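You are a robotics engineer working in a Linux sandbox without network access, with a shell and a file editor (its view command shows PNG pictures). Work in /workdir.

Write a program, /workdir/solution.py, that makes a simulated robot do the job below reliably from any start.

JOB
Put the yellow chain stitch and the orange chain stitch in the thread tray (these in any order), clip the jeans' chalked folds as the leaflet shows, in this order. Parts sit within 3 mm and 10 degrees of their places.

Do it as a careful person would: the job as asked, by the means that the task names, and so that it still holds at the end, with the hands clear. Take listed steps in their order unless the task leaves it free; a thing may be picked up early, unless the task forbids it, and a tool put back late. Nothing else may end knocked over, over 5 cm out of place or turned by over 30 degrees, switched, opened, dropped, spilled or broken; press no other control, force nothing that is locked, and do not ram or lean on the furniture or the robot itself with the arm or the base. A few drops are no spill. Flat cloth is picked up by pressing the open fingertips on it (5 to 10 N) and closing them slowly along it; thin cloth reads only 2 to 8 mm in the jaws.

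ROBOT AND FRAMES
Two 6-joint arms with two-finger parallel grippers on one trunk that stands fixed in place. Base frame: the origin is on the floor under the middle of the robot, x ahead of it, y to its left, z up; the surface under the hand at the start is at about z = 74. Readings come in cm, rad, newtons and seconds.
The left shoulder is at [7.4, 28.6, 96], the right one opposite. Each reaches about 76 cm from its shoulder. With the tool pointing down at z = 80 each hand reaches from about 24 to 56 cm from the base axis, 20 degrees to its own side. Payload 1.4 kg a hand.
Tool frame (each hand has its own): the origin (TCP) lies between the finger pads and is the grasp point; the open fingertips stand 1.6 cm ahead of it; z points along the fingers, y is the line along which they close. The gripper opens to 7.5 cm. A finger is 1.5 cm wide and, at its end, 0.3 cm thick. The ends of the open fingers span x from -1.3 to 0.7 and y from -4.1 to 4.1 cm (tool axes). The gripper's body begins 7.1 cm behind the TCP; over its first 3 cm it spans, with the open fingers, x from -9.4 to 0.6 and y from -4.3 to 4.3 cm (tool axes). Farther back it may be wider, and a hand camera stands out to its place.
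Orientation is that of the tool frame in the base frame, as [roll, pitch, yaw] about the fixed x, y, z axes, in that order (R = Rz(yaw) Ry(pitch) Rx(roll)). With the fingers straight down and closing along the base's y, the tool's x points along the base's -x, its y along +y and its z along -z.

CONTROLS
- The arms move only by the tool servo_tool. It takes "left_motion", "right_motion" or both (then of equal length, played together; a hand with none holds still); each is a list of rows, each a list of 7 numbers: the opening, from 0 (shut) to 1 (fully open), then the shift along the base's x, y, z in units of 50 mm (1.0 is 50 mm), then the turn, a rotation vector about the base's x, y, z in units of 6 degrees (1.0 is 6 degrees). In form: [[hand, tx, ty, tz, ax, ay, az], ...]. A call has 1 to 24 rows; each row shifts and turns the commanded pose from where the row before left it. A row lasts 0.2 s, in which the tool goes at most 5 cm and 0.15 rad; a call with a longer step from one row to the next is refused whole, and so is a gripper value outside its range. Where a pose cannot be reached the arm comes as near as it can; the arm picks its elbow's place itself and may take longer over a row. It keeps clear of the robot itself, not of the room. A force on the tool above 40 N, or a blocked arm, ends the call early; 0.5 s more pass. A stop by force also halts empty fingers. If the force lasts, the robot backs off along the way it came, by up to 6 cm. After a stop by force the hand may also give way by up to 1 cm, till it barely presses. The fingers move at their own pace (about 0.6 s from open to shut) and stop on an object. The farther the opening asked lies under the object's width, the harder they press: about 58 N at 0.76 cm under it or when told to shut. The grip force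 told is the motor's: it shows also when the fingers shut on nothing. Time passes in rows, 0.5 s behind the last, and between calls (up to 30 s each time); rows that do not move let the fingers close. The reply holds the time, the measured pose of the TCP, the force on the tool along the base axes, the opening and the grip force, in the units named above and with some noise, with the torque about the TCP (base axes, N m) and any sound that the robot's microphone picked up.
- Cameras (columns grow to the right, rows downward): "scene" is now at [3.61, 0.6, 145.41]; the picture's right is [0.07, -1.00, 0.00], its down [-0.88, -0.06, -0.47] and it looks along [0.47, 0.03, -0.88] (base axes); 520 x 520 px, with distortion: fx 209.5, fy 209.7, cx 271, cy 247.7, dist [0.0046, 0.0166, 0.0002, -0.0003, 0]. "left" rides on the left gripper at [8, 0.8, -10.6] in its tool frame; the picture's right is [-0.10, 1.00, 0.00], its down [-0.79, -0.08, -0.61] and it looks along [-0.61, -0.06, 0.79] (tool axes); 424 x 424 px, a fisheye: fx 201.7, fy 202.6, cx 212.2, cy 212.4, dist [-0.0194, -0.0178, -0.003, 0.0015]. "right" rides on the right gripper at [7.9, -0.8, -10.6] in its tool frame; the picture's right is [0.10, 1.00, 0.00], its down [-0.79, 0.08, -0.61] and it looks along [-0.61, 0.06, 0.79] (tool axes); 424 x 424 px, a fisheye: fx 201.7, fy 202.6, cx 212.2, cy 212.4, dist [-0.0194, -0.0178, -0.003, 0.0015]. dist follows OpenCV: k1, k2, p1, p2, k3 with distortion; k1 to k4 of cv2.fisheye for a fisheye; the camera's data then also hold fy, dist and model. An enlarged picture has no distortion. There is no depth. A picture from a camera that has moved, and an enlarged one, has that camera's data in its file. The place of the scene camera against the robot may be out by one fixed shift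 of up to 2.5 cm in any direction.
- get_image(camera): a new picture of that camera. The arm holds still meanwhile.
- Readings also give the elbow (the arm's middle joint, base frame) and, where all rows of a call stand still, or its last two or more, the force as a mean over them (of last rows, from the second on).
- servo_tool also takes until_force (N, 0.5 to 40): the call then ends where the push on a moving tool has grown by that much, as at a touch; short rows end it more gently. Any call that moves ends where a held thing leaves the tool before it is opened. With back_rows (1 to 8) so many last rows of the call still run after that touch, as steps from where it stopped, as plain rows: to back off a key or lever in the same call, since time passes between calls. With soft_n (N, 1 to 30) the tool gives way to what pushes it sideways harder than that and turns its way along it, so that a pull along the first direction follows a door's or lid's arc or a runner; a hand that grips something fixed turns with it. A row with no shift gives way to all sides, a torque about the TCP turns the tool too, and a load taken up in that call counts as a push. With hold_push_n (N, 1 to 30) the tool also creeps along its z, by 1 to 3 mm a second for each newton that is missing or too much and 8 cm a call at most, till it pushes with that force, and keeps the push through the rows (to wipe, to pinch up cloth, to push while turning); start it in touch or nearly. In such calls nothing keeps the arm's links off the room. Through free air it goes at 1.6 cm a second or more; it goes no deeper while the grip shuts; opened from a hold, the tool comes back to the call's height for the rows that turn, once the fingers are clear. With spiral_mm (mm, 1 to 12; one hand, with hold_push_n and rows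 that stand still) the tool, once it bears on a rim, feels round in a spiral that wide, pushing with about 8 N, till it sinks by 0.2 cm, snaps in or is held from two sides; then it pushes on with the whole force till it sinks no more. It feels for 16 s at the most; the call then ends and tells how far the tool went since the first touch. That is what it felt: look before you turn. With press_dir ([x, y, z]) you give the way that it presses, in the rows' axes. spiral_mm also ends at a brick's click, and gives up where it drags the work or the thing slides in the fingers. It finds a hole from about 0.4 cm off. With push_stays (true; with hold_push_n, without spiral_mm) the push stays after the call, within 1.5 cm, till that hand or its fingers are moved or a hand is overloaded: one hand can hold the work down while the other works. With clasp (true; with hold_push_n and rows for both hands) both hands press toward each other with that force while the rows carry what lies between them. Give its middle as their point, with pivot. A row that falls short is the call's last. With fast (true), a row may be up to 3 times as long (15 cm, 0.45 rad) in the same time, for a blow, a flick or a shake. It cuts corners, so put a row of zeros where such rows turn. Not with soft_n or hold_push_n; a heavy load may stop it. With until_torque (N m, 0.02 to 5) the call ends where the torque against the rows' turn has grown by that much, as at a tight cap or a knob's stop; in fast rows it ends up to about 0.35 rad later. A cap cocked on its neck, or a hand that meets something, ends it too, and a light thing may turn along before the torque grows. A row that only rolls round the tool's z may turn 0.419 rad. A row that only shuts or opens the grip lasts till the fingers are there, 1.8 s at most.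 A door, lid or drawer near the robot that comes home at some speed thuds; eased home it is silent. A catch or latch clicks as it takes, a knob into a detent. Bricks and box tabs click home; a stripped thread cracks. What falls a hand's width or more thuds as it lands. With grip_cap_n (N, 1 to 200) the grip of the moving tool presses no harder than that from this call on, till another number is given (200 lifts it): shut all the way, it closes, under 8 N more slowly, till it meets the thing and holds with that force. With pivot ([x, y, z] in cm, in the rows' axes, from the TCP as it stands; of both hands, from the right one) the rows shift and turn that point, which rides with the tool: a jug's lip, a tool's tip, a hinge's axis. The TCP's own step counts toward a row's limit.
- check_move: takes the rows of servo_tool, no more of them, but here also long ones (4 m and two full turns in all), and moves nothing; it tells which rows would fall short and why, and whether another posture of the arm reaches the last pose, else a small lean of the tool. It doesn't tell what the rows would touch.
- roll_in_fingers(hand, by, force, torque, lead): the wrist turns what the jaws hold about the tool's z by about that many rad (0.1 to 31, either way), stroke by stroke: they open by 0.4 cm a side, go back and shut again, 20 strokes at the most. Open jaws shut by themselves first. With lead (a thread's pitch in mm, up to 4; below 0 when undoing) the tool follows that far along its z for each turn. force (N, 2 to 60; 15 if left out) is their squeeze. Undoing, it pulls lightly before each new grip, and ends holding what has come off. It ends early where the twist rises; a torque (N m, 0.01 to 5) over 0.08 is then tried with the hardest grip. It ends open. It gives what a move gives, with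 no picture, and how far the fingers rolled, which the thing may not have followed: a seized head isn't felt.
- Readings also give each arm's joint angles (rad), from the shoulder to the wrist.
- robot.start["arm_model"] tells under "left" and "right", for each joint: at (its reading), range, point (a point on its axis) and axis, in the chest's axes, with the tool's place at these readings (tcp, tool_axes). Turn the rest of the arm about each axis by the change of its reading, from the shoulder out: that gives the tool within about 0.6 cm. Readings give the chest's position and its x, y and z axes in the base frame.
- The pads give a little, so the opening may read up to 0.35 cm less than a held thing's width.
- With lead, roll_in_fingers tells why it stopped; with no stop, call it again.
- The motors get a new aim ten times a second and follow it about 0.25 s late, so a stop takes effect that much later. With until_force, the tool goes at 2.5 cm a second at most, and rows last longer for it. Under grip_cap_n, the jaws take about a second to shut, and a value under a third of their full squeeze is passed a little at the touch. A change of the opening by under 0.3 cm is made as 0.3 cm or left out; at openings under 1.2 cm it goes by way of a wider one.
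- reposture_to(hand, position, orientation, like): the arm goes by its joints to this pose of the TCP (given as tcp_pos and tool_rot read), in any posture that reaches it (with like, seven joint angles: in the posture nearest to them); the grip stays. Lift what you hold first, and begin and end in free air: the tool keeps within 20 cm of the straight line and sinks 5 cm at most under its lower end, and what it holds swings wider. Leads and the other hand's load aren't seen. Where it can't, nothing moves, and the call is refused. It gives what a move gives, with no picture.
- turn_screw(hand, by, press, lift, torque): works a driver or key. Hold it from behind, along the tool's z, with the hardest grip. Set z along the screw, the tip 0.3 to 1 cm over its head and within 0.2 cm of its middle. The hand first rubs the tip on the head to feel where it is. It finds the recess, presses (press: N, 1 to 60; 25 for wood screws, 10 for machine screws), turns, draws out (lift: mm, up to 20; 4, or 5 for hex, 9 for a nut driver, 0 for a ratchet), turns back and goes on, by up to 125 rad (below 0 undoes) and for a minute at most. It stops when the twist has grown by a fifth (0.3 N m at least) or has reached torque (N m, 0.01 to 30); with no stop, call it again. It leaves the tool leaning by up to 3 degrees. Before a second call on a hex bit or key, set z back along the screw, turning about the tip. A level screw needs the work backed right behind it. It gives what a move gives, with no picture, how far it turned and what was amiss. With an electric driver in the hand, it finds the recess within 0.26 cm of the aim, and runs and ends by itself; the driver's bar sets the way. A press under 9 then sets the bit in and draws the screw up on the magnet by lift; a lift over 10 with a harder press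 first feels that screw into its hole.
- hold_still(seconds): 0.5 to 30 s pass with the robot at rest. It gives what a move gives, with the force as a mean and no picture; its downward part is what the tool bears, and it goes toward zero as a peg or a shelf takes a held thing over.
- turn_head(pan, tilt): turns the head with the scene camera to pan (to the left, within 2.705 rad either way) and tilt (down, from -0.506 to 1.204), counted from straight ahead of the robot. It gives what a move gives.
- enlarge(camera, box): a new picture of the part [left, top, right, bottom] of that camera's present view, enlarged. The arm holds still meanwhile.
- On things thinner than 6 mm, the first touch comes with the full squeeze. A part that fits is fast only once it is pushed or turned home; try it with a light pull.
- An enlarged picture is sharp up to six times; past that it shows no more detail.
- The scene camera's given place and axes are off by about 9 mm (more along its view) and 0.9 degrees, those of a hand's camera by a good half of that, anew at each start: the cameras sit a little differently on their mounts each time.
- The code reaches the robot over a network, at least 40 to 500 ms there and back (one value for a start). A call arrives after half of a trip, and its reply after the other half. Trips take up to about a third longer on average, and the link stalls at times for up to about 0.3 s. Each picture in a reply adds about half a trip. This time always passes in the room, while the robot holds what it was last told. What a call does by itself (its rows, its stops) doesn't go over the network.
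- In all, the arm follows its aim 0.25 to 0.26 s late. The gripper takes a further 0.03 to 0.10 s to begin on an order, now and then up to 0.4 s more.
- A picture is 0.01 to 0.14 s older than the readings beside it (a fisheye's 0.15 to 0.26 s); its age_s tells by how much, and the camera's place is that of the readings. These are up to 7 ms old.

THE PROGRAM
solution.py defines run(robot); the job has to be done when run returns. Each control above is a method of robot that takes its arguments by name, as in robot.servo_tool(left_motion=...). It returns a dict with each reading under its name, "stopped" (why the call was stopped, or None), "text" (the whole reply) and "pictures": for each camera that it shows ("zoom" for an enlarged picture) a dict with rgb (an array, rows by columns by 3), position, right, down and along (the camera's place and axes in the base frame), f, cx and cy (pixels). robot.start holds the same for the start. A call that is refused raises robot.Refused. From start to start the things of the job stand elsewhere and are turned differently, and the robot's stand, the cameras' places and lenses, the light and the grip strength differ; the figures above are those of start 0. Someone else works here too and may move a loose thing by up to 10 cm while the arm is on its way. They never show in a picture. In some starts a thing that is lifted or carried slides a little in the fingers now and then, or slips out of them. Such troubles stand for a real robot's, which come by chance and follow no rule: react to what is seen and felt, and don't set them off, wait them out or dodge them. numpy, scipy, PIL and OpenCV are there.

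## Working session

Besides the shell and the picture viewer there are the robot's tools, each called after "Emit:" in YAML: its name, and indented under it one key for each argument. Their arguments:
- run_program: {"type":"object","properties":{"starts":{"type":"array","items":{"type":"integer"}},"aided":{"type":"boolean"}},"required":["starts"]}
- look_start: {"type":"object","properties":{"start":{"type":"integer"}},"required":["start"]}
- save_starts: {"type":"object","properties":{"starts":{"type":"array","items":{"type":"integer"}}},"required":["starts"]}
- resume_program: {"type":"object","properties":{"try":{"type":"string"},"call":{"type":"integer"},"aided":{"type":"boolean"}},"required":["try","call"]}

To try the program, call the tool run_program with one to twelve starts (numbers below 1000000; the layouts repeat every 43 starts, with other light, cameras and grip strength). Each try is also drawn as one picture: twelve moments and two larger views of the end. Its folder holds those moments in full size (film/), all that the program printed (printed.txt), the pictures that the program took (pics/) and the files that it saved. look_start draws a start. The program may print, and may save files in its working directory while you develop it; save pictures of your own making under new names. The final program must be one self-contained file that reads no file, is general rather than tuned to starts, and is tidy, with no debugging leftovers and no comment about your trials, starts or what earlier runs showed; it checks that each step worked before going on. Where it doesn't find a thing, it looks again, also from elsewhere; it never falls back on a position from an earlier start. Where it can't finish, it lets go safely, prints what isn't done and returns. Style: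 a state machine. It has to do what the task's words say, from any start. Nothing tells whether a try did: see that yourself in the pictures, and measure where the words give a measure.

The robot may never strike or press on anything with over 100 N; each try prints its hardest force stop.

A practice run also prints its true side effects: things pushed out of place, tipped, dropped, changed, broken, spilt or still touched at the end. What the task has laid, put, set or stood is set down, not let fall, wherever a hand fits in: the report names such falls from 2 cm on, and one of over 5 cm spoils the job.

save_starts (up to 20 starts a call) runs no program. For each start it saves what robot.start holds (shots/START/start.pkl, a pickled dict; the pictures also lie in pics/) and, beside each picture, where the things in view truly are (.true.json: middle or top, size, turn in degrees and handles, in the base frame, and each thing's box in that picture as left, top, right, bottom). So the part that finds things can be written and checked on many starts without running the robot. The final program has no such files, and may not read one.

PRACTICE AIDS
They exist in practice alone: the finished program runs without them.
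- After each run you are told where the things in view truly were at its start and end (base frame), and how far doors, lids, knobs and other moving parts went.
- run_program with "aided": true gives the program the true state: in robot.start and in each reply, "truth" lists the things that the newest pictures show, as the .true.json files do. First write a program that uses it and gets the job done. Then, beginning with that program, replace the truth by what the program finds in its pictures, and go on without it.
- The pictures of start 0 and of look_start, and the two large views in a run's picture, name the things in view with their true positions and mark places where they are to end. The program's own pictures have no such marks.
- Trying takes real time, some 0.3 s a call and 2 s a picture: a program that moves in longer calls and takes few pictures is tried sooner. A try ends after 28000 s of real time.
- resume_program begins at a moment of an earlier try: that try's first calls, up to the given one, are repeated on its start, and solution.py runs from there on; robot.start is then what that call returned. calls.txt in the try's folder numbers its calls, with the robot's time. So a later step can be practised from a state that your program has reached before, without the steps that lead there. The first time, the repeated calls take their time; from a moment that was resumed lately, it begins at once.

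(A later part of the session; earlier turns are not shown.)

```bash
cd /workdir; cat src/c_arm.py src/d_terrain.py src/e_clips.py
```

```text
# ---------------------------------------------------------------- an arm and its calibration

class Kinematics:
    """Closed-form joint angles, axes and room to spare for tool poses as the motors read them."""

    def __init__(self, model, chest):
        moving = [k for k, axis in enumerate(model['axis']) if length(axis) > 0.5]
        points = np.array(model['point'])[moving] + chest
        tool = rigid(np.array(model['tool_axes']).T, np.add(model['tcp'], chest))
        wrist = points[5] + tool[:3, 2] * dot(points[4] - points[5], tool[:3, 2])
        self.base = np.array([*points[0, :2], points[1, 2]])
        self.offset = length(points[1] - self.base)
        self.links = length(np.diff([*points[1:4], wrist], axis=0))
        self.wrist = apply(inverse(tool), [wrist])
        ranges = np.array(model['range'])[moving]
        self.limits = ranges - ranges.mean(1, keepdims=True)
        self.reference = (tool, *self.solve(tool)[:3])
        self.limits[1:4] = (ranges + (self.reference[1] - np.array(model['at'])[moving])[:, None])[1:4]
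        self.limits[2, 0] = 0.2

    def solve(self, tool):
        """Joint angles, points on the joints' axes, the axes, and how far the arm is from straight."""
        upper, fore, hand = self.links
        wrist, x, z = apply(tool, self.wrist)[..., 0, :], tool[..., :3, 0], tool[..., :3, 2]
        outward = (wrist - self.base) * (1, 1, 0)
        outward /= length(outward)[..., None]
        sideways = np.cross(UP, outward)

        def direction(angle):
            return np.sin(angle)[..., None] * outward + np.cos(angle)[..., None] * UP

        pitch = np.arctan2(dot(z, outward), z[..., 2]) % (2 * np.pi)
        swivel = np.cross(direction(pitch), sideways)
        shoulder, carpus = self.base + self.offset * outward, wrist - hand * direction(pitch)
        span = length(carpus - shoulder)
        bend = np.arccos(np.clip((span ** 2 - upper ** 2 - fore ** 2) / (2 * upper * fore), -1, 1))
        lean = (np.arctan2(dot(carpus - shoulder, outward), (carpus - shoulder)[..., 2])
                - np.arctan2(fore * np.sin(bend), upper + fore * np.cos(bend)))
        angles = np.stack([np.arctan2(outward[..., 1], outward[..., 0]), lean, bend, pitch - lean - bend,
                           np.arcsin(np.clip(dot(z, sideways), -1, 1)),
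                           np.arctan2(dot(np.cross(-swivel, x), z), dot(-swivel, x))], -1)
        points = np.broadcast_arrays(self.base, shoulder, shoulder + upper * direction(lean), carpus, wrist, wrist)
        axes = np.broadcast_arrays(UP, sideways, sideways, sideways, swivel, z)
        return angles, np.stack(points, -2), np.stack(axes, -2), upper + fore - span

    def slack(self, tool):
        """Distance to the nearest limit of reach, roughly in cm; negative where out of reach."""
        angles, _, _, stretch = self.solve(tool)
        room = np.minimum(angles - self.limits[:, 0], self.limits[:, 1] - angles)[..., [0, 1, 3, 4, 5]].min(-1)
        return np.minimum(np.minimum(stretch, 15 * room), 15 * (self.limits[2, 1] - angles[..., 2])) - 0.3

    def forward(self, angles):
        """The tool's pose for these angles, each kept within its range."""
        tool, known, points, axes = self.reference
        return self.swing(tool, points, axes, np.clip(angles, *(self.limits + (0.015, -0.015)).T) - known)

    def within_reach(self, tool):
        return np.where(self.slack(tool)[..., None, None] > 0, tool, self.forward(self.solve(tool)[0]))

    @staticmethod
    def swing(tool, points, axes, change):
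        """The tool's pose once the joints have turned by change."""
        rotations = turn(axes * change[..., None])
        joints = rigid(rotations, points - (rotations @ points[..., None])[..., 0])
        for k in range(5, -1, -1):
            tool = joints[..., k, :, :] @ tool
        return tool


class Calibration:
    """Maps the poses that the motors read to true poses in the board frame.

    The unknowns are the joints' offsets, their sag per cm of the hand's lever, the stand of the arm
    and the seat of the camera. What they leave unexplained in the last picture is applied near it.
    """
    SPREAD = np.repeat([0.05, 0.0006, 2.5, 0.5, 0.004, 0.015, 0.8, 0.01], [6, 6, 2, 1, 2, 1, 3, 3])
    PLAY = np.repeat([0.1, 0.004], 3)             # scatter of a single pose about the model

    def __init__(self, kinematics, nominal_eye):
        self.kinematics, self.nominal_eye = kinematics, nominal_eye
        self.tips = None                          # the fingertips' place in the camera's frame
        self.reset(np.eye(4))

    def reset(self, board):
        self.stand = inverse(board) @ rigid(position=self.kinematics.base)
        self.values, self.covariance = np.zeros(24), np.eye(24)
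        self.sightings, self.last, self.rest = [], np.eye(4), np.zeros(6)

    def eye(self, values=None):
        return nudge(self.nominal_eye, (self.values if values is None else values)[18:])

    def model(self, read, values):
        _, points, axes, _ = self.kinematics.solve(read)
        lever = dot(np.cross(UP, apply(read, [(-3.5, 0, -11)]) - points), axes)
        tool = self.kinematics.swing(read, points, axes, values[:6] + values[6:12] * lever)
        return nudge(self.stand, values[12:18]) @ rigid(position=-self.kinematics.base) @ tool

    def true(self, read):
        distance = length(gap(read, self.last) / np.repeat([12, 0.5], 3))
        return nudge(self.model(read, self.values), np.multiply.outer(np.exp(-distance ** 2), self.rest))

    def read(self, true):
        to_base = rigid(position=self.kinematics.base) @ inverse(self.stand)
        read = to_base @ true
        for _ in range(4):
            read = nudge(read, gap(to_base @ true, to_base @ self.true(read)))
        return read

    def uncertainty(self, read):
        """Standard deviation of the camera's pose that the model gives for this reading."""
        poses = np.array([self.model(read, values) @ self.eye(values)
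                          for values in self.values + 1e-3 * np.eye(25, 24) * self.SPREAD])
        slopes = gap(poses[:24], poses[24]).T * 1e3
        return np.hypot(np.sqrt(np.diag(slopes @ self.covariance @ slopes.T)), 1.5 * self.PLAY)

    def learn(self, read, fix):
        covariance = np.linalg.inv(fix.information + np.diag((100 * self.PLAY) ** -2)) + np.diag(self.PLAY ** 2)
        self.sightings.append((read, fix.pose, np.linalg.inv(np.linalg.cholesky(covariance))))
        reads, cameras, whitening = map(np.array, zip(*self.sightings))

        def misfit(scaled):
            values = scaled * self.SPREAD
            errors = (whitening @ gap(cameras, self.model(reads, values) @ self.eye(values))[..., None])[..., 0]
            errors /= (1 + dot(errors, errors)[:, None] / 16) ** 0.25
            tips = [] if self.tips is None else (apply(inverse(self.eye(values)), FINGERTIPS)[0] - self.tips) / 0.02
            return np.r_[errors.ravel(), tips, scaled]

        result = least_squares(misfit, self.values / self.SPREAD, max_nfev=8)
        self.values, self.covariance = result.x * self.SPREAD, np.linalg.inv(result.jac.T @ result.jac)
        self.last, self.rest = read, gap(fix.pose @ inverse(self.eye()), self.model(read, self.values))


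def straight(start, goal, pace=1.0):
    """Poses along a straight move, about pace cm apart; the start itself is left out."""
    step = gap(goal, start)
    count = max(1, int(np.ceil(max(length(step[:3]) / pace, length(step[3:]) / 0.1))))
    return nudge(start, np.linspace(0, 1, count + 1)[1:, None] * step)


class Blocked(Exception):
    """A move did not get where it was meant to."""


class Arm:
    """Moves one hand. Its methods take true poses; the rows sent to the robot are worked out from them."""

    def __init__(self, robot, side):
        self.robot, self.side, self.readings = robot, side, robot.start
        self.kinematics = Kinematics(robot.start['arm_model'][side], robot.start['chest position'])
        eye = inverse(self.reading()) @ reported_pose(robot.start['pictures'][side])
        self.calibration = Calibration(self.kinematics, eye)
        self.command, self.opening = self.reading(), self.width()
        self.parked = False

    def reading(self):
        rotation = Rotation.from_euler('xyz', self.readings[self.side + '_tool_rot']).as_matrix()
        return rigid(rotation, self.readings[self.side + '_tcp_pos'])

    def width(self):
        return self.readings[self.side + '_grip_width']

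    def pose(self):
        return self.calibration.true(self.reading())

    def slack(self, poses):
        return self.kinematics.slack(self.calibration.read(poses))

    def play(self, commands, **options):
        """Send commanded poses, one a row. Raises Blocked where the arm stops or stays far behind."""
        self.parked = False
        for first in range(0, len(commands), 24):
            chunk = np.array([self.command, *commands[first:first + 24]])
            steps = gap(chunk[1:], chunk[:-1]) / np.repeat([5, np.radians(6)], 3)
            rows = [[min(self.opening / FULL_OPENING, 1.0), *map(float, step)] for step in steps]
            self.readings = self.robot.servo_tool(**{self.side + '_motion': rows}, **options)
            self.command = chunk[-1]
            lag = gap(self.command, self.reading())
            if self.readings['stopped'] or length(lag[:3]) > 2.5 or length(lag[3:]) > 0.15:
                self.command = self.reading()
                raise Blocked(self.readings['stopped'] or 'the hand stayed behind')

    def grip(self, opening, **options):
        self.opening = opening
        self.play([self.command] * 2, **options)

    def wait(self, seconds):
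        self.readings = self.robot.hold_still(seconds=seconds)

    def glide(self, goal, pace=1.0):
        """Move straight."""
        path = self.kinematics.within_reach(straight(self.command, self.calibration.read(goal), pace))
        self.play([*path, path[-1]])

    def settle(self, goal, tolerance=0.06, axes=(1, 1, 1)):
        """Lead the command past the goal until friction lets the hand arrive. Tells whether it did."""
        target = self.calibration.read(goal)
        for attempt in range(6):
            error = gap(target, self.reading())[:3] * axes
            if length(error) < tolerance or attempt == 5:
                break
            command = rigid(position=error) @ self.command
            if length(gap(command, target)[:3] * axes) > 1.0:
                break
            self.play([command] * 2)
        return length(error) < 2 * tolerance

    def arc(self, start, goal):
        """Commands for a swing by the joints that sags no lower than the straight line."""
        first, last = self.kinematics.solve(np.array([start, goal]))[0]
        share = np.linspace(0, 1, 41)[:, None]
        path = self.kinematics.forward(first + share * (last - first))
        steps = gap(path[1:], path[:-1])
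        count = 2 + int(60 * max(length(steps[:, :3]).max() / 3.6, length(steps[:, 3:]).max() / 0.12))
        share = np.linspace(0, 1, count + 1)[1:, None]
        share = share ** 2 * (3 - 2 * share)
        path = self.kinematics.forward(first + share * (last - first))
        floor = start[2, 3] + share[:, 0] * (goal[2, 3] - start[2, 3])
        return self.kinematics.within_reach(raised(path, np.maximum(0, floor - path[:, 2, 3])))

    def travel(self, goal, clearance):
        """Go up, across and down to goal, no higher than needed. clearance rates a path of true poses."""
        start, goal = self.command, self.kinematics.within_reach(self.calibration.read(goal))
        for level in min(start[2, 3], goal[2, 3]) + np.arange(0, 30):
            a, b = (self.kinematics.within_reach(raised(pose, max(0, level - pose[2, 3]))) for pose in (start, goal))
            across = self.arc(a, b)
            if clearance(self.calibration.true(np.array([a, *across]))) > 1.2:
                break
        path = list(across)
        if length(gap(a, start)) > 0.01:
            path = [*self.kinematics.within_reach(straight(start, a, 1.5)), a] + path
        if length(gap(b, goal)) > 0.01:
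            path += [b, *self.kinematics.within_reach(straight(b, goal, 1.5))]
        self.play(path + [goal])


# ---------------------------------------------------------------- what stands in the way

class Terrain:
    """Height maps of the table: ground is what a clip stands on, solid is all that a hand must clear."""
    CELL, CORNER, SHAPE = 0.25, np.array([-80.0, -100.0]), (560, 800)

    def __init__(self, frames, base, clips=()):
        self.ground = np.full(self.SHAPE, TABLE_Z, np.float32)
        self.fill(self.ground, rectangle(MAT_HALF[0] + 0.5, MAT_HALF[1] + 0.5), MAT_Z)
        self.fill(self.ground, rectangle(*TRAY_HALF), TRAY_FLOOR, frames['tray'])
        self.fill(self.ground, JEANS_OUTLINE, JEANS_Z, frames['jeans'])
        self.fixed = self.ground.copy()
        for half, y in RACKS:
            self.fill(self.fixed, rectangle(half, 0.15, y=y), RACK_TOP)
        self.fill(self.fixed, rectangle(*TRAY_HALF), TRAY_RIM, frames['tray'])
        self.fixed[self.cells(rectangle(*np.subtract(TRAY_HALF, 0.9)), frames['tray'])] = TRAY_FLOOR
        for x, first, last, top in FOLDS:
            self.fill(self.fixed, rectangle(0.15, (last - first) / 2, x, (first + last) / 2), top, frames['jeans'])
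        self.solid = self.fixed.copy()
        self.fill(self.solid, rectangle(12, 46, 4), 86, base)                  # the slab that carries the arms
        self.fill(self.solid, rectangle(15, 45, 35, 25), 101)                  # the leaflet behind the board
        self.fill(self.solid, rectangle(70, 15, -10, -79), 200)                # the wall on the right
        for clip in clips:
            points = clip.corners()
            self.fill(self.solid, cv2.convexHull(np.float32(points[:, :2]))[:, 0], points[:, 2].max())
        self.grown = {}

    def cells(self, polygon, frame):
        points = apply(frame, np.c_[polygon, np.zeros(len(polygon))])[:, :2]
        mask = np.zeros(self.SHAPE, np.uint8)
        cv2.fillPoly(mask, [np.round((points - self.CORNER)[:, ::-1] / self.CELL * 8).astype(np.int32)], 1, shift=3)
        return mask > 0

    def fill(self, heights, polygon, z, frame=np.eye(4)):
        np.maximum(heights, z, out=heights, where=self.cells(polygon, frame))

    def height(self, heights, points):
        index = np.clip(np.round((points[..., :2] - self.CORNER) / self.CELL), 0, np.subtract(self.SHAPE, 1)).astype(int)
        return heights[index[..., 0], index[..., 1]]

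    def drape(self):
        """The heights at which a limp thread lies over the fixed things."""
        heights = self.fixed
        for _ in range(9):
            heights = np.maximum(heights, cv2.dilate(heights, np.ones((3, 3))) - 1.7 * self.CELL)
        return heights

    def hides(self, points, camera):
        """Which points the fixed things hide from a camera."""
        rays = (camera - points) / length(camera - points)[:, None]
        path = points + np.arange(0.4, 8, 0.2)[:, None, None] * rays
        return (self.height(self.fixed, path) > path[..., 2]).any(0)

    def clearance(self, poses, points, margin):
        """For each pose, the least height of the points over whatever lies within margin beside them."""
        if margin not in self.grown:
            size = 2 * round(margin / self.CELL) + 1
            self.grown[margin] = cv2.dilate(self.solid, cv2.getStructuringElement(cv2.MORPH_ELLIPSE, (size, size)))
        points = apply(poses, points)
        return (points[..., 2] - self.height(self.grown[margin], points)).min(-1)


def hand_points(arm, opening):
    """Points (tool frame) on the fingers, the hand's body, the camera and its stalk."""
    eye = arm.calibration.eye()
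    camera = apply(eye, lattice((-1.8, 0, 1.8), (-1.8, 0, 1.8), (-2.5, 0.5)))
    return np.vstack([*hand_parts(opening), camera, np.linspace(eye[:3, 3], (0, 0, -13), 6)])



# ---------------------------------------------------------------- finding clips

STANDING = np.eye(3)
LYING = turn([(0, np.pi / 2, 0)])[0] @ turn([(0, 0, 0), (0, 0, np.pi / 2)])        # narrow or wide face up
TINTS = {'red': ((1.0, -1.5, 0.5), 0.45), 'green': ((-0.7, 1.0, -0.3), 0.15)}      # log colour weights, margin


class Clip:
    """A clip's colour and the pose of its middle: x along the slot, z from the jaws to the top."""

    def __init__(self, colour, pose, match=1.0):
        self.colour, self.size, self.pose, self.match = colour, CLIP_SIZE[colour], pose, match

    @property
    def position(self):
        return self.pose[:3, 3]

    def corners(self):
        return apply(self.pose, corners(self.size / 2))


def at_rest(colour, rotations, places, terrain):
    """Poses of clips turned by rotations that rest on the ground at places (x, y)."""
    height = terrain.height(terrain.ground, places) + np.abs(rotations[..., 2, :]) @ CLIP_SIZE[colour] / 2
    return rigid(rotations, np.stack(np.broadcast_arrays(places[..., 0], places[..., 1], height), -1))


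def clip_surface(colour, spacing):
    """Points on a clip, their normals, and their areas: negative on the steel spring, zero on the slot."""
    size, points, normals, areas = CLIP_SIZE[colour], [], [], []
    counts = np.round(size / spacing).astype(int)
    for axis, side in itertools.product(range(3), (-1, 1)):
        face = lattice(*[[side / 2] if k == axis else (np.arange(n) + 0.5) / n - 0.5 for k, n in enumerate(counts)]) * size
        x, y, above_jaws = (face + (0, 0, size[2] / 2 - JAW_LENGTH[colour])).T
        plastic = np.where((np.abs(x) < 0.25) & (np.abs(above_jaws - 0.5) < 0.5), -1.0, 1.0)
        points.append(face)
        normals.append(np.tile(np.eye(3)[axis] * side, (len(face), 1)))
        areas.append(plastic * ((np.abs(y) > 0.24) | (above_jaws > 0)) * size.prod() / size[axis] / len(face))
    return np.vstack(points), np.vstack(normals), np.concatenate(areas)


def tinted(view, colour):
    """An image that is 1 where the colour stands out from the mat or the table around it, and -1 elsewhere."""
    weights, margin = TINTS[colour]
    tint = np.log(cv2.GaussianBlur(view.rgb, (0, 0), 0.9) + 3) @ np.float32(weights)
    mat = view.footprint(lattice(*[np.linspace(-h - 0.2, h + 0.2, round(h)) for h in MAT_HALF], (MAT_Z,)))
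    bare = view.footprint(lattice(*[np.linspace(-h, h, round(h)) for h in (15, 16)], (JEANS_Z,))) == 0
    level = np.zeros_like(tint)
    for area, usual in ((mat == 0, 0.0), (mat > 0, 0.15 * (colour == 'green'))):
        values = tint[area & bare & (view.clear > 0)]
        level[area] = np.clip(np.median(values), usual - 0.06, usual + 0.1) if len(values) > 2000 else usual
    return np.clip(2.5 * ((tint - level) / margin - 1), -1, 1)


class ClipFinder:
    """Fits clips of one colour to located views. The pixels of the other known clips count for nothing."""

    def __init__(self, views, colour, terrain, others=()):
        self.views, self.colour, self.terrain = views, colour, terrain
        self.evidence = [tinted(view, colour) * view.clear * (tinted(view, other) < 0)
                         for view in views for other in TINTS if other != colour]
        for clip in others:
            self.explain(clip)

    def explain(self, clip):
        if clip.colour == self.colour:
            for view, evidence in zip(self.views, self.evidence):
                if view.shows(clip.corners()).any():
                    view.paint(evidence, apply(clip.pose, corners(clip.size / 2 + 0.08)), 0.0)

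    def scorer(self, spacing, near, solid=True):
        """A function that rates clip poses by the area of matching pixels that they cover, less the others.

        What the terrain hides of a clip at the pose near is left out, unless solid is false.
        """
        points, normals, areas = clip_surface(self.colour, spacing)
        layers = []
        for view, evidence in zip(self.views, self.evidence):
            hidden = self.terrain.hides(apply(near, points), view.pose[:3, 3]) if solid else False
            blur = np.clip(0.35 * spacing * view.pixels_per_cm(near[:3, 3]), 0.3, 8)
            layers.append((view, cv2.GaussianBlur(evidence, (0, 0), blur),
                           areas * ~np.bool_(hidden) * length(view.pose[:3, 3] - near[:3, 3]) ** 2))

        def score(poses, best_case=False):
            total = 0
            for view, evidence, weights in layers:
                cameras = inverse(poses) @ view.pose
                rays = cameras[..., None, :3, 3] - points
                values = sample(evidence, view.project(points, cameras))
                values = np.abs(values) * np.sign(weights) if best_case else values
                total = total + (values * np.maximum(dot(rays, normals), 0) / dot(rays, rays) ** 1.5) @ weights
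            return total
        return score

    def refine(self, pose, motions, solid=True):
        """The best pose that these motions (rows of six, as for nudge) reach from pose, and its score."""
        score = self.scorer(0.17, pose, solid)
        step = search(lambda trials: 20 * score(nudge(pose, trials @ motions)), np.ones(len(motions)), len(motions) * 30)
        pose = nudge(pose, step @ motions)
        return score(pose), Clip(self.colour, pose, score(pose) / max(score(pose, best_case=True), 1.5))

    def best(self, places):
        """The clip that fits best around the places (x, y), standing, lying or leaning. None if there is none."""
        ground = np.c_[places, self.terrain.height(self.terrain.ground, places)]
        votes = sum(np.maximum(*(sample(evidence, view.project(ground + UP * height)) for height in (0.6, 2.8)))
                    for view, evidence in zip(self.views, self.evidence))
        places = places[np.argsort(-votes)[:min(400, (votes > 0.5).sum())]]
        if not len(places):
            return None
        yaws = turn(np.radians(np.arange(0, 180, 22.5))[:, None] * UP)
        rough = self.scorer(0.5, rigid(position=(*np.median(places, 0), MAT_Z)), solid=False)
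        seeds = [at_rest(self.colour, yaws @ rotation, places[:, None], self.terrain).reshape(-1, 4, 4)
                 for rotation in (STANDING, LYING[0])]
        scores = [rough(poses) for poses in seeds]
        slide, fits = np.diag([0.25, 0.25, 0, 0, 0, 0.25])[[0, 1, 5]], []
        for poses, score in zip(seeds, scores):
            if score.max() >= 0.6 * np.max(scores):
                pose = poses[score.argmax()]
                flips = turn([(0, 0, 0), (0, 0, np.pi)][:1 if pose[2, 2] > 0.5 else 2])
                rolls = turn([(0, 0, 0), (0, 0, np.pi / 2)])
                for flip, roll in itertools.product(flips, rolls):
                    fits.append(self.refine(at_rest(self.colour, flip @ pose[:3, :3] @ roll, pose[:2, 3], self.terrain), slide))
        if not fits:
            return None
        score, clip = max(fits, key=lambda fit: fit[0] * abs(fit[1].match))
        if clip.match < 0.75 and length(np.ptp([view.pose[:3, 3] for view in self.views], axis=0)) > 8:
            free_score, free = max((self.refine(fit.pose, np.diag([0.4] * 3 + [0.25] * 3)) for _, fit in fits),
                                   key=lambda fit: fit[0])
            if free.match > clip.match + 0.12 and free_score > score:
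                clip = free
        self.debug = sorted([(round(s, 1), round(c.match, 2), 'S' if c.pose[2, 2] > .5 else 'L') for s, c in fits])[::-1]
        return clip if clip.match > 0.45 else None

    def all(self, places, most):
        clips = []
        while len(clips) < most and (clip := self.best(places)):
            clips.append(clip)
            self.explain(clip)
        return clips
```

```bash
cd /workdir; cat src/f_threads.py src/g_plan.py; cat dev_survey.py src/dev_survey.py 2>/dev/null; cat dv.py
```

```text
# ---------------------------------------------------------------- finding threads

def find_threads(views, frames, terrain):
    """Points on each thread by colour, from enlarged views, taking it to lie draped over the things."""
    found = {colour: np.zeros((0, 3)) for colour in THREADS}
    drape = terrain.drape()
    for view in views:
        red, green, blue = np.moveaxis(np.log(cv2.GaussianBlur(view.rgb, (0, 0), 0.8) + 12), -1, 0)
        scale = view.pixels_per_cm(view.hit(view.centre[None] * 0 + len(red) / 2, terrain, drape)[0])
        kernel = cv2.getStructuringElement(cv2.MORPH_ELLIPSE, (2 * int(0.2 * scale) + 5,) * 2)
        warmth, redness = (cv2.morphologyEx(red - other, cv2.MORPH_TOPHAT, kernel) for other in (blue, green))
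        rows, columns = np.nonzero((warmth > 0.2) & (warmth > 0.6 * cv2.dilate(warmth, kernel)) & (view.clear > 0))
        points = view.hit(np.c_[columns, rows], terrain, drape)
        hue = (redness / (warmth + 1e-6))[rows, columns]
        for colour, (low, high) in THREADS.items():
            found[colour] = np.vstack([found[colour], points[(hue >= low) & (hue < high)]])
    return {colour: strands(points[~is_trimming(points, frames)]) for colour, points in found.items()}


def is_trimming(points, frames):
    """Which points lie on thin warm-coloured things that are no loose thread: rims, racks and stitching."""
    x, y = np.abs(apply(inverse(frames['jeans']), points)[:, 0]), apply(inverse(frames['jeans']), points)[:, 1]
    stitched = (x < 1.6) & (y < 11.2) | ((x < 0.9) | (np.abs(x - FOLDS[1][0]) < 1.0)) & (y < 15.2)
    rim = np.abs((np.abs(points[:, :2]) - MAT_HALF).max(1) - 0.6) < 1.0
    return stitched | rim | (np.abs(points[:, 0]) > 21) | (y < -20)


def strands(points, shortest=2.5):
    """The points thinned out, without the specks."""
    if len(points):
        cells = np.unique(np.round(points[:, :2] / 0.25), axis=0, return_inverse=True)[1].ravel()
        points = np.stack([np.bincount(cells, column) for column in points.T], 1) / np.bincount(cells)[:, None]
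        labels = connected_components(cdist(points[:, :2], points[:, :2]) < 0.55)[1]
        spans = np.array([length(np.ptp(points[labels == k], axis=0)) for k in range(labels.max() + 1)])
        points = points[spans[labels] > shortest]
    return points


def in_tray(points, frames):
    return (np.abs(apply(inverse(frames['tray']), points)[:, :2]) < np.subtract(TRAY_HALF, 0.3)).all(1)


# ---------------------------------------------------------------- planning grasps

HOVER = 3.5                                       # how far a hand rises straight up from a grasp
JAW_ROOM = 1.4                                    # how much wider than a thing the fingers open
HALF_TURN = planar((0, 0, np.pi))                 # a clip looks the same after it


def effort(arm, tools, opening, terrain, steepest=62, lowest=0.03):
    """How awkward these tool poses are for the arm; infinite where it cannot take them."""
    shape, tools = tools.shape[:-2], tools.reshape(-1, 4, 4)
    tilt = np.degrees(np.arccos(np.clip(-tools[:, 2, 2], -1, 1)))
    cost = np.where((tilt < steepest) & (np.abs(tools[:, 2, 1]) < 0.4), (np.maximum(tilt - 15, 0) / 28) ** 2, np.inf)
    points = hand_points(arm, opening)
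    fingers, body = points[points[:, 2] > -3], points[points[:, 2] <= -3]
    for room, least, weight in ((lambda poses: terrain.clearance(poses, fingers, 0.25), lowest, 0),
                                (lambda poses: terrain.clearance(poses, body, 0.75), 0.5, 0.6),
                                (arm.slack, 0.3, 0.7),
                                (lambda poses: arm.slack(raised(poses, HOVER)), 0.0, 0)):
        live = np.isfinite(cost)
        if live.any():
            spare = room(tools[live]) - least
            cost[live] += np.where(spare > 0, weight / (np.abs(spare) + 0.5), np.inf)
    live = np.isfinite(cost)
    cost[live] += 0.8 * (terrain.clearance(tools[live], fingers, 0.75) < lowest)
    return cost.reshape(shape)


def thread_grasp(arm, points, wanted, terrain):
    """The best tool pose to pinch a thread at one of the wanted points: near an end, off the ground if it can be."""
    near = cdist(points[wanted, :2], points[:, :2])
    tools, costs = [], []
    for point, distances in zip(points[wanted], near):
        around = points[distances < 1.0, :2]
        x, y = np.linalg.eigh((around - around.mean(0)).T @ (around - around.mean(0)))[1][:, 1]
        one_sidedness = length(points[distances < 2.5].mean(0) - point)
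        height = point[2] - terrain.height(terrain.ground, point)
        options = lattice((0, 180), (-40, -20, 0, 20, 40), (0, 10, 20, 30))
        rotations = pointing(np.degrees(np.arctan2(y, x)) + options[:, 0] + options[:, 1], options[:, 2])
        poses = rigid(rotations, point - rotations @ (0.1, 0, 0.9))
        tips = apply(poses, [(FINGER_FRONT, 0, 1.6), (-0.25, 0, 1.6)])[..., 2].min(1)
        tools.append(raised(poses, np.maximum(0, point[2] - height + 0.05 - tips)))
        costs.append(6 * abs(one_sidedness - 0.55) - 2.5 * min(height, 1.3) + (options[:, 1] / 35) ** 2
                     + (options[:, 2] / 20) * (height < 0.5))
    tools = np.concatenate(tools)
    costs = np.concatenate(costs) + effort(arm, tools, THREAD_OPENING, terrain, lowest=-0.05)
    return tools[costs.argmin()] if np.isfinite(costs.min()) else None


Grasp = namedtuple('Grasp', 'arm tool width cost')


class Planner:
    """Finds grasps that take a clip to its goal, by way of rests on the flat of the jeans where needed.

    A rest lets the other hand take over, or the same hand take a new grip to stand a lying clip up.
    """
    TRANSFER = 1.5                                # cost of one more pick and place
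    SPOTS = ((-11, -13), (-6, -13), (6, -13), (11, -13), (-11, -6), (-5, -5), (5, -5), (11, -6),
             (-11.5, 1), (11.5, 1), (-4.5, 1), (4.5, 1))

    def __init__(self, arms, clip, goal, frames, terrain):
        self.arms, self.terrain, self.size = arms, terrain, clip.size
        self.goals = np.array([goal, goal @ HALF_TURN])
        self.grips, self.widths, self.penalties = self.list_grips()
        yaws = turn(np.radians(np.arange(0, 360, 30))[:, None] * UP)
        rotations = (yaws[:, None] @ [STANDING, *LYING, *(LYING @ HALF_TURN[:3, :3])]).reshape(-1, 3, 3)
        spots = apply(frames['jeans'], np.c_[self.SPOTS, np.zeros(len(self.SPOTS))])[:, None, :2]
        rests = at_rest(clip.colour, rotations, spots, terrain).reshape(-1, 4, 4)
        self.rests = rests[terrain.clearance(rests, lattice(*np.linspace(-0.5, 0.5, 3) * clip.size[:, None]), 1.0) > -0.1]
        self.onward = None                        # for each rest, the cost of getting from there to the goal
        self.tables = {}

    def list_grips(self):
        """Tool poses in the clip's frame: on its wide faces, on its narrow faces, or end to end."""
        grips, widths, penalties = [], [], []
        for heading, (below_top, pad, penalty) in itertools.product((0, 90, 180, 270), ((1.15, 1.1, 0), (1.0, 1.45, 0.4))):
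            rotations = pointing(heading, np.arange(-126, 127, 6))
            grips += list(rigid(rotations, UP * (self.size[2] / 2 - below_top) - rotations @ (0.1, 0, pad)))
            widths += [self.size[int(heading % 180 == 0)]] * len(rotations)
            penalties += [penalty + 0.2 * (heading % 180 > 0)] * len(rotations)
        for roll in (-1, 1):
            rotations = turn(np.radians(np.arange(0, 360, 15))[:, None] * UP) @ turn((roll * np.pi / 2, 0, 0))
            grips += list(rigid(rotations, -rotations @ (0.1, 0, 1.4)))
            widths += [self.size[2]] * len(rotations)
            penalties += [2.0] * len(rotations)
        return np.array(grips), np.array(widths), np.array(penalties)

    def efforts(self, arm, poses, **limits):
        """A table of the efforts of holding a clip at each of the poses by each of the grips."""
        table = np.empty((len(poses), len(self.grips)))
        for width in np.unique(self.widths):
            chosen = self.widths == width
            table[:, chosen] = effort(arm, poses[:, None] @ self.grips[chosen], width + JAW_ROOM, self.terrain, **limits)
        return table

    def after(self, arm):
        """For each grip, the cost of all that is left to do once the arm holds the clip by it."""
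        cost = self.efforts(arm, self.goals, steepest=40).min(0) * 1.5
        if self.onward is not None:
            cost = np.minimum(cost, (self.tables[arm] + self.onward[:, None]).min(0))
        return cost + self.penalties + self.TRANSFER

    def include_rests(self):
        if self.onward is None:
            self.tables = {arm: self.efforts(arm, self.rests) for arm in self.arms}
            for _ in range(3):
                self.onward = np.min([(self.tables[arm] + self.after(arm)).min(1) for arm in self.arms], 0)

    def pick(self, pose):
        """The best way to take hold of the clip at pose; its cost is infinite if there is none."""
        options = []
        for arm in self.arms:
            costs = self.efforts(arm, pose[None])[0] + self.after(arm)
            k = costs.argmin()
            options.append(Grasp(arm, pose @ self.grips[k], self.widths[k], costs[k]))
        return min(options, key=lambda grasp: grasp.cost)

    def place(self, arm, held, width):
        """Where best to set down a clip whose pose in the tool frame is held."""
        direct = effort(arm, self.goals @ inverse(held), width + JAW_ROOM, self.terrain, steepest=45) * 1.5
        if direct.min() < 2.5:
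            return self.goals[direct.argmin()]
        self.include_rests()
        by_rest = effort(arm, self.rests @ inverse(held), width + JAW_ROOM, self.terrain, 66, -0.2) + self.onward
        costs = np.r_[direct, by_rest]
        return np.concatenate([self.goals, self.rests])[costs.argmin()] if np.isfinite(costs.min()) else None
import pickle,builtins
def print(*a): builtins.print(*a,file=open('log.txt','a'))
np.set_printoptions(precision=2,suppress=True,linewidth=220)
DEG=np.r_[1,1,1,[57.3]*3]
class Spy:
    def __init__(s,robot):
        s.r=robot;s.start=robot.start;s.Refused=robot.Refused;s.n=0;s.truth={};s.calls=0;s.t=0
    def __getattr__(s,name):
        def f(**k):
            r=getattr(s.r,name)(**k);s.calls+=1;s.t=r.get('time_s',s.t)
            for p in r.get('pictures',{}).values(): p['n']=s.n;s.n+=1
            if 'truth' in r: s.truth=r['truth']
            extra=[l for l in r['text'].split('\n') if not l.startswith(('left_','right_','chest','head','time_s','left joints','right joints'))]
            if name=='servo_tool' and (extra or r['stopped']): print('   !!',s.calls,r['stopped'],extra)
            return r
        return f
class J:
    def __init__(self,robot):
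        self.robot=robot;self.arms={s:Arm(robot,s) for s in('left','right')}
        self.frames={'board':np.eye(4),'jeans':np.eye(4),'tray':planar((0,TRAY_Y,0))};self.base=np.eye(4);self.log=[]
    def enlarge(self,camera,view,points):
        px=view.project(points);n=len(view.rgb)
        half=np.clip(np.ptp(px,axis=0).max()/2,n/12,n*.4);c=np.clip((px.max(0)+px.min(0))/2,half,n-half)
        return View(self.robot.enlarge(camera=camera,box=[int(v) for v in(*(c-half),*(c+half))])['pictures']['zoom'],view.pose)
    def save(self,tag,views,**k):
        self.log.append(dict(tag=tag,n=[v.picture['n'] for v in views],pose=views[0].pose,base=self.base,truth=self.robot.truth,**k));pickle.dump(self.log,open('log.pkl','wb'))
    def look(self,arm,focus=None,radius=4,tag=''):
        read,cal=arm.reading(),arm.calibration;sd=cal.uncertainty(read);g=cal.model(read,cal.values)@cal.eye()
        V=[View(self.robot.get_image(camera=arm.side)['pictures'][arm.side],g)];V[0].hide_hand(arm.width(),cal.eye());q=0
        if sd[:3].max()+20*sd[3:].max()>.9:
            m,q=search_outlines(V[0],self.frames,lambda d:nudge(g,d),sd*1.2);V[0].pose=nudge(g,m)
        if focus is not None:
            V.append(self.enlarge(arm.side,V[0],focus+radius*np.r_[np.eye(3),-np.eye(3)]));V[1].hide_hand(arm.width(),cal.eye())
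        f=fit_lines(V,sd,self.frames,[.03,.03,.001])
        if f.good: cal.learn(read,f);self.frames['jeans']=f.jeans
        print(self.robot.calls,arm.side,tag,'q%.2f'%q,'pred',gap(f.pose,g)*DEG,'rest',cal.rest*DEG,'jeans',(gap(f.jeans,np.eye(4))*DEG)[[0,1,5]],f.good)
        self.save(tag,V,eye=cal.eye(),w=arm.width(),side=arm.side,read=read,good=f.good)
        return V
    def go(self,arm,goal):
        T=Terrain(self.frames,self.base);T.solid[:]=np.maximum(T.solid,80.5);P=hand_points(arm,arm.opening)
        arm.travel(goal,lambda p:T.clearance(p,P,1.0).min())
    def park(self,arm):
        s=1 if arm.side=='left' else -1
        goal=rigid(pointing(30*s,15),(28,43*s,101));p=arm.arc(arm.command,goal);arm.play([*p,goal])
    def viewpoint(self,arm,point,heading,tilt,distance):
        H=lattice(np.arange(-120,121,10),np.arange(-10,41,5),[distance-3,distance,distance+3])
        R=pointing(H[:,0],H[:,1]);eye=arm.calibration.eye()[:3,3]
        P=rigid(R,point-(R@(eye+H[:,2:]*np.array([-.26,0,.966]))[...,None])[...,0])
        T=Terrain(self.frames,self.base)
        cost=((H-(heading,tilt,distance))/(20,10,3))**2;cost=cost.sum(1)+1e3*(arm.slack(P)<.5)+1e3*(T.clearance(P,hand_points(arm,arm.opening),1.)<4)
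        return P[cost.argmin()]
def run(robot):
    robot=Spy(robot);j=J(robot);L,R=j.arms['left'],j.arms['right']
    for a in(L,R): j.park(a)
    robot.turn_head(pan=0,tilt=1.05)
    p=robot.get_image(camera='scene')['pictures']['scene'];cam=reported_pose(p);v=View(p,cam)
    z=j.enlarge('scene',v,lattice((20,70),(-60,50),(75,)))
    TR=robot.start['truth']
    m,q=search_outlines(z,j.frames,lambda d:inverse(planar(d+(43,0,0)))@cam,np.array([10,12,.1]))
    board=planar(m+(43,0,0));j.base=inverse(board);z.pose=j.base@cam
    z2=j.enlarge('scene',z,lattice((-20,20),(-58,-15),(76,)))
    f=fit_lines([z,z2],np.repeat([1.5,.02],3),j.frames,[.03,.03,.001])
    print('board',m+(43,0,0),q,[t['centre'] for t in TR if 'board' in t['name']],f.good,gap(f.pose,j.base@cam)*DEG);j.save('scene',[z,z2],all=TR)
    B=[np.array(t['centre'])*(1,1,0) for t in TR if 'board' in t['name']][0]
    clips=[(t['name'],np.array(t['centre'])-B) for t in TR if 'clip' in t['name']]
    for name in('jeans','tray'):
        print(name,search_outlines(z,{name:np.eye(4)},lambda d:inverse(j.frames[name]@planar(d))@z.pose,np.array([6,6,.3])))
    for arm,tour in((L,[((0,20),0,10,28),((0,18),-60,10,24),((0,20),40,25,22),((0,8),-20,30,22),((0,16),-90,15,20)]),
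                    (R,[((0,-26),0,10,28),((0,-30),60,10,24),((0,-30),-60,20,24),((-3,-20),30,30,22),((0,0),80,20,22)])):
        arm.calibration.reset(board)
        TZ=[]
        for xy,h,t,d in tour:
            j.go(arm,j.viewpoint(arm,np.array([*xy,75]),h,t,d));V=j.look(arm,np.array([*xy,75]),12,'tour')
            if len(TZ)<2:
                eye=arm.calibration.nominal_eye;TZ.append(j.enlarge(arm.side,View(V[0].picture,eye),lattice((.65,),(-5.5,5.5),(1.6,))))
                arm.calibration.tips=find_fingertips(TZ,eye,arm.width());print('   tips',arm.calibration.tips,apply(inverse(eye),FINGERTIPS)[0],arm.width())
        if arm is L:
            j.go(L,j.viewpoint(L,np.array([0,15,77]),-70,10,17));j.look(L,np.array([0,15,77]),5,'thread');j.park(L)
    R.opening=2.6
    for name,c in clips[4:]:
        for h in(-30,50):
            j.go(R,j.viewpoint(R,c,h,10,19));j.look(R,c,3.5,'clip')
    print('time',robot.t)
import glob,os,pickle,sys,time
from off import loadpic
from mont import mont
import numpy as np,cv2
np.set_printoptions(precision=2,suppress=True,linewidth=220)
def src(*names):
    g={}
    code=''.join(open(f).read() for f in sorted(glob.glob('/workdir/src/[a-z]_*.py')) if not names or os.path.basename(f)[0] in names)
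    open('/tmp/_src.py','w').write(code)
    exec(compile(code,'/tmp/_src.py','exec'),g);return g
def runpics(run): return sorted((f for f in glob.glob(f'{run}/pics/*.png') if not os.path.basename(f).startswith('000')),key=lambda f:int(os.path.basename(f).split('_')[0]))
def runlog(run): return pickle.load(open(f'{run}/log.pkl','rb'))
```

```bash
cd /workdir; cat t13.py t10.py off.py mont.py; cat runs/015_start2/log.txt; ls runs/015_start2 runs/015_start2/pics | head -60
```

```text
from t10 import *
ims=[]
def show(v,th,g=None):
    im=np.clip(v.rgb[...,::-1]*1.3,0,255).astype(np.uint8).copy()
    for c,col in(('yellow',(0,255,0)),('orange',(255,0,255))):
        if len(th[c]):
            for p in v.project(th[c]): cv2.circle(im,(int(p[0]+.5),int(p[1]+.5)),1,col)
    return im
if __name__=='__main__':
  for run in sorted(glob.glob('runs/01[45]*')):
    LOG,T,views=load(run);ter=Terrain(frames,LOG[0]['base'])
    for k in(2,6):
        V=views(LOG[k])[1:];t0=time.time();th=find_threads(V,frames,ter);ims.append(show(V[0],th))
        print(run,k,'%.2f'%(time.time()-t0),[(len(p),p[p[:,1].argmax()]) for p in th.values() if len(p)])
  mont(ims,'m1.png',4,.9)
from dv import *
globals().update(src())
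frames={'board':np.eye(4),'jeans':np.eye(4),'tray':planar((0,TRAY_Y,0))}
def load(run):
    P=runpics(run);LOG=pickle.load(open(run+'/log2.pkl','rb'));TR=LOG[0]['all']
    B=[np.array(t['centre'])*(1,1,0) for t in TR if 'board' in t['name']][0]
    T=[dict(t,c=np.array(t['centre'])-B) for t in TR if 'clip' in t['name']]
    def views(e):
        V=[View(loadpic(P[n]),e['pose']) for n in e['n']]
        if 'w' in e:
            for v in V: v.hide_hand(e['w'],e['eye'])
        return V
    return LOG,T,views
def err(c,T):
    t=min([t for t in T if c.colour in t['name']],key=lambda t:length(t['c']-c.position))
    if c.pose[2,2]>.7: y=(np.degrees(np.arctan2(c.pose[1,0],c.pose[0,0]))-t['yaw']+90)%180-90;k='S%+.0f'%y
    else: k='L%.0f%s'%(np.degrees(np.arctan2(c.pose[1,2],c.pose[0,2])),'w' if abs(c.pose[2,1])>.7 else 'n')
    return '%s%s m%.2f%s'%(k,c.position-t['c'],c.match,'' if (c.pose[2,2]>.7)==(t['tilt']<45) else ' WRONG')
if __name__=='__main__':
  for run in sorted(glob.glob('runs/01[45]*')):
    LOG,T,views=load(run);ter=Terrain(frames,LOG[0]['base']);print(run)
    for k,e in enumerate([e for e in LOG if e['tag']=='clip']):
        t=T[4+k//2];col=t['name'].split()[0];t0=time.time()
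        F=ClipFinder(views(e)[1:],col,ter);c=F.best(t['c'][:2]+lattice(*[np.arange(-2,2.1,.4)]*2)+np.random.rand(2)*.4)
        print('  ',col[0],err(c,T) if c else None,[tuple(map(str,d)) for d in F.debug[:3]].__str__().replace("'",""),'%.1fs'%(time.time()-t0))
import numpy as np, cv2, json, pickle, glob, os
from scipy.spatial.transform import Rotation as Rot
np.set_printoptions(precision=2, suppress=True, linewidth=200)
def loadpic(path):
    d=json.load(open(path[:-4]+'.json'))
    for k in ('position','right','down','along','dist'):
        if k in d: d[k]=np.array(d[k],float)
    d['rgb']=cv2.imread(path)[:,:,::-1].copy()
    return d
def loadrun(run):
    """list of (n, name, args, reply, last readings, picture or None)"""
    log=pickle.load(open(f'{run}/log.pkl','rb'))
    files=sorted(f for f in glob.glob(f'{run}/pics/*.png') if not os.path.basename(f).startswith('000'))
    out=[];k=0
    for e in log:
        pic=None
        if e[1] in('get_image','enlarge'):
            pic=files[k];k+=1
        out.append((*e,pic))
    return out
def campose(p):
    R=np.array([p['right'],p['down'],p['along']]).T
    u,_,vt=np.linalg.svd(R)
    return u@vt,np.array(p['position'])
def proj(p,X,R=None,t=None):
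    if R is None: R,t=campose(p)
    c=(X-t)@R
    fx=p['f'];fy=p.get('fy',fx)
    if p.get('model')=='fisheye':
        r=np.hypot(c[...,0],c[...,1])+1e-9; th=np.arctan2(r,c[...,2]); k=p['dist']; t2=th*th
        s=th*(1+t2*(k[0]+t2*(k[1]+t2*(k[2]+t2*k[3]))))/r
        s=np.where(th<1.3,s,1e3)
        x,y=c[...,0]*s,c[...,1]*s
    else:
        z=np.maximum(c[...,2],1e-3);x,y=c[...,0]/z,c[...,1]/z
        if p.get('model')=='radial':
            k=p['dist'];r2=x*x+y*y;g=1+r2*(k[0]+r2*(k[1]+r2*k[4]))
            x,y=x*g+2*k[2]*x*y+k[3]*(r2+2*x*x),y*g+k[2]*(r2+2*y*y)+2*k[3]*x*y
    return np.stack([fx*x+p['cx'],fy*y+p['cy']],-1)
def ortho(p,x0,x1,y0,y1,z,res,R=None,t=None):
    xs=np.arange(x1,x0,-res);ys=np.arange(y1,y0,-res)
    X=np.stack([*np.meshgrid(xs,ys,indexing='ij'),np.full((len(xs),len(ys)),z)],-1)
    uv=proj(p,X,R,t).astype(np.float32)
    return cv2.remap(p['rgb'],uv[...,0],uv[...,1],cv2.INTER_CUBIC),xs,ys
import sys,cv2,numpy as np
def mont(files,out,cols=3,scale=1.0,label=True):
    ims=[]
    for f in files:
        im=cv2.imread(f) if isinstance(f,str) else f
        if scale!=1: im=cv2.resize(im,None,fx=scale,fy=scale,interpolation=cv2.INTER_CUBIC if scale>1 else cv2.INTER_AREA)
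        im=im.copy()
        if label and isinstance(f,str): cv2.putText(im,f.split('/')[-1][:-4],(3,14),0,0.5,(0,255,255),1)
        ims.append(im)
    h=max(i.shape[0] for i in ims); w=max(i.shape[1] for i in ims)
    rows=(len(ims)+cols-1)//cols
    M=np.zeros((rows*h,min(cols,len(ims))*w,3),np.uint8)
    for k,i in enumerate(ims):
        M[k//cols*h:k//cols*h+i.shape[0],k%cols*w:k%cols*w+i.shape[1]]=i
    cv2.imwrite(out,M)
if __name__=='__main__':
    mont(sys.argv[4:],sys.argv[1],int(sys.argv[2]),float(sys.argv[3]))
board [46.33 -5.01 -0.01] 0.5119522421913073 [[45.5, -4.0, 75.0]] True [ 1.79  0.07 -2.8  -0.17  0.2  -0.16]
jeans (array([-0.33, -0.17, -0.01]), np.float64(0.8883256521838451))
tray (array([ 0.34, -0.72, -0.  ]), np.float64(0.6092420789930556))
9 left tour q0.55 pred [ 0.62 -0.93 -0.19  2.32  1.14 -1.15] rest [ 0.   -0.    0.    0.02  0.01 -0.  ] jeans [-0.   -0.01  0.  ] True
   tips [ 0.06 -0.96 14.24] [-0.13 -1.68 14.07] 7.5
13 left tour q0.76 pred [ 0.31  0.55 -0.03  0.1   0.07  0.09] rest [-0.01 -0.01 -0.02  0.    0.03  0.04] jeans [-0.   -0.02  0.  ] True
   tips [ 0.05 -0.98 14.27] [-0.13 -1.68 14.07] 7.5
18 left tour q0.00 pred [-0.03 -0.04 -0.04  0.06  0.12 -0.16] rest [ 0.01 -0.03 -0.03  0.01  0.04 -0.11] jeans [-0.   -0.01  0.  ] True
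21 left tour q0.00 pred [ 0.04  0.12 -0.03  0.13  0.07 -0.  ] rest [ 0.01  0.04 -0.01  0.05  0.04  0.  ] jeans [-0.   -0.02  0.  ] True
24 left tour q0.00 pred [-0.02 -0.08 -0.02 -0.1   0.09 -0.14] rest [-0.05 -0.07 -0.   -0.04  0.05 -0.11] jeans [-0.   -0.02  0.  ] True
27 left thread q0.00 pred [ 0.02  0.08  0.01 -0.06  0.14 -0.01] rest [-0.    0.05  0.01 -0.05  0.1  -0.01] jeans [-0.   -0.02  0.01] True
32 right tour q0.65 pred [ 0.75 -1.18  0.28 -1.16  3.46  0.01] rest [ 0.   -0.    0.   -0.01  0.02  0.  ] jeans [-0.   -0.02  0.01] True
   tips [ 0.41 -1.31 14.42] [ 0.08 -1.76 14.29] 7.5
36 right tour q0.76 pred [ 0.6   0.75  0.06 -0.56 -0.03  0.17] rest [ 0.02  0.52  0.   -0.15  0.08  0.02] jeans [-0.   -0.02  0.01] True
   tips [ 0.41 -1.31 14.43] [ 0.08 -1.76 14.29] 7.5
41 right tour q0.00 pred [ 0.09 -0.27 -0.    0.16 -0.23  0.01] rest [ 0.02 -0.07 -0.    0.   -0.02  0.02] jeans [-0.   -0.02  0.01] True
44 right tour q0.00 pred [ 0.14 -0.18  0.13 -0.25  0.08 -0.15] rest [ 0.07 -0.17  0.01 -0.15  0.06 -0.12] jeans [-0.   -0.02  0.01] True
47 right tour q0.00 pred [-0.04 -0.18 -0.2  -0.41 -0.08  0.02] rest [-0.05 -0.08 -0.11 -0.15 -0.31  0.04] jeans [-0.   -0.01  0.01] True
51 right clip q0.00 pred [ 0.06  0.04  0.61  0.07 -1.07  0.04] rest [-0.02  0.01  0.15  0.05 -0.46  0.02] jeans [-0.   -0.01  0.01] True
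55 right clip q0.00 pred [-0.01 -0.03  0.28 -0.04 -0.07  0.1 ] rest [-0.02  0.01  0.15  0.05 -0.46  0.02] jeans [-0.   -0.01  0.01] False
58 right clip q0.00 pred [ 0.1  -0.16  0.   -0.02 -0.23  0.11] rest [ 0.06 -0.05  0.01  0.03 -0.14  0.1 ] jeans [-0.   -0.01  0.01] True
61 right clip q0.00 pred [ 0.08 -0.04  0.03  0.1  -0.2  -0.08] rest [ 0.07 -0.02  0.04  0.08 -0.09 -0.07] jeans [-0.   -0.01  0.01] True
64 right clip q0.00 pred [-0.23  0.07 -0.16  0.02  0.32  0.12] rest [-0.16  0.08 -0.11 -0.03  0.18  0.1 ] jeans [-0.   -0.01  0.01] True
67 right clip q0.00 pred [-0.11 -0.1  -0.12 -0.14  0.11 -0.06] rest [-0.08 -0.1  -0.12 -0.08  0.08 -0.06] jeans [-0.   -0.01  0.01] True
70 right clip q0.00 pred [-0.05  0.03 -0.08  0.03  0.01  0.02] rest [-0.04  0.03 -0.07  0.02 -0.    0.01] jeans [-0.   -0.01  0.01] True
73 right clip q0.00 pred [-0.03 -0.09 -0.03 -0.03  0.11 -0.19] rest [-0.01 -0.09 -0.04 -0.01  0.09 -0.18] jeans [-0.   -0.01  0.01] True
76 right clip q0.00 pred [-0.18 -0.05 -0.15  0.06  0.04 -0.1 ] rest [-0.15 -0.05 -0.11  0.04  0.   -0.09] jeans [-0.   -0.01  0.01] True
79 right clip q0.00 pred [-0.13 -0.04 -0.11  0.04 -0.   -0.12] rest [-0.1  -0.04 -0.08  0.02 -0.   -0.1 ] jeans [-0.   -0.01  0.01] True
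time 139.9
runs/015_start2:
calls.txt
film
film.png
log.pkl
log.txt
log2.pkl
pics
printed.txt
solution.py

runs/015_start2/pics:
000_left.json
000_left.png
000_right.json
000_right.png
000_scene.json
000_scene.png
005_scene.json
005_scene.png
006_zoom.json
006_zoom.png
007_zoom.json
007_zoom.png
010_left.json
010_left.png
011_zoom.json
011_zoom.png
012_zoom.json
012_zoom.png
015_left.json
015_left.png
016_zoom.json
016_zoom.png
017_zoom.json
017_zoom.png
021_left.json
021_left.png
022_zoom.json
022_zoom.png
025_left.json
025_left.png
026_zoom.json
026_zoom.png
029_left.json
029_left.png
030_zoom.json
030_zoom.png
032_left.json
032_left.png
033_zoom.json
033_zoom.png
038_right.json
038_right.png
039_zoom.json
039_zoom.png
041_zoom.json
041_zoom.png
043_right.json
043_right.png
```

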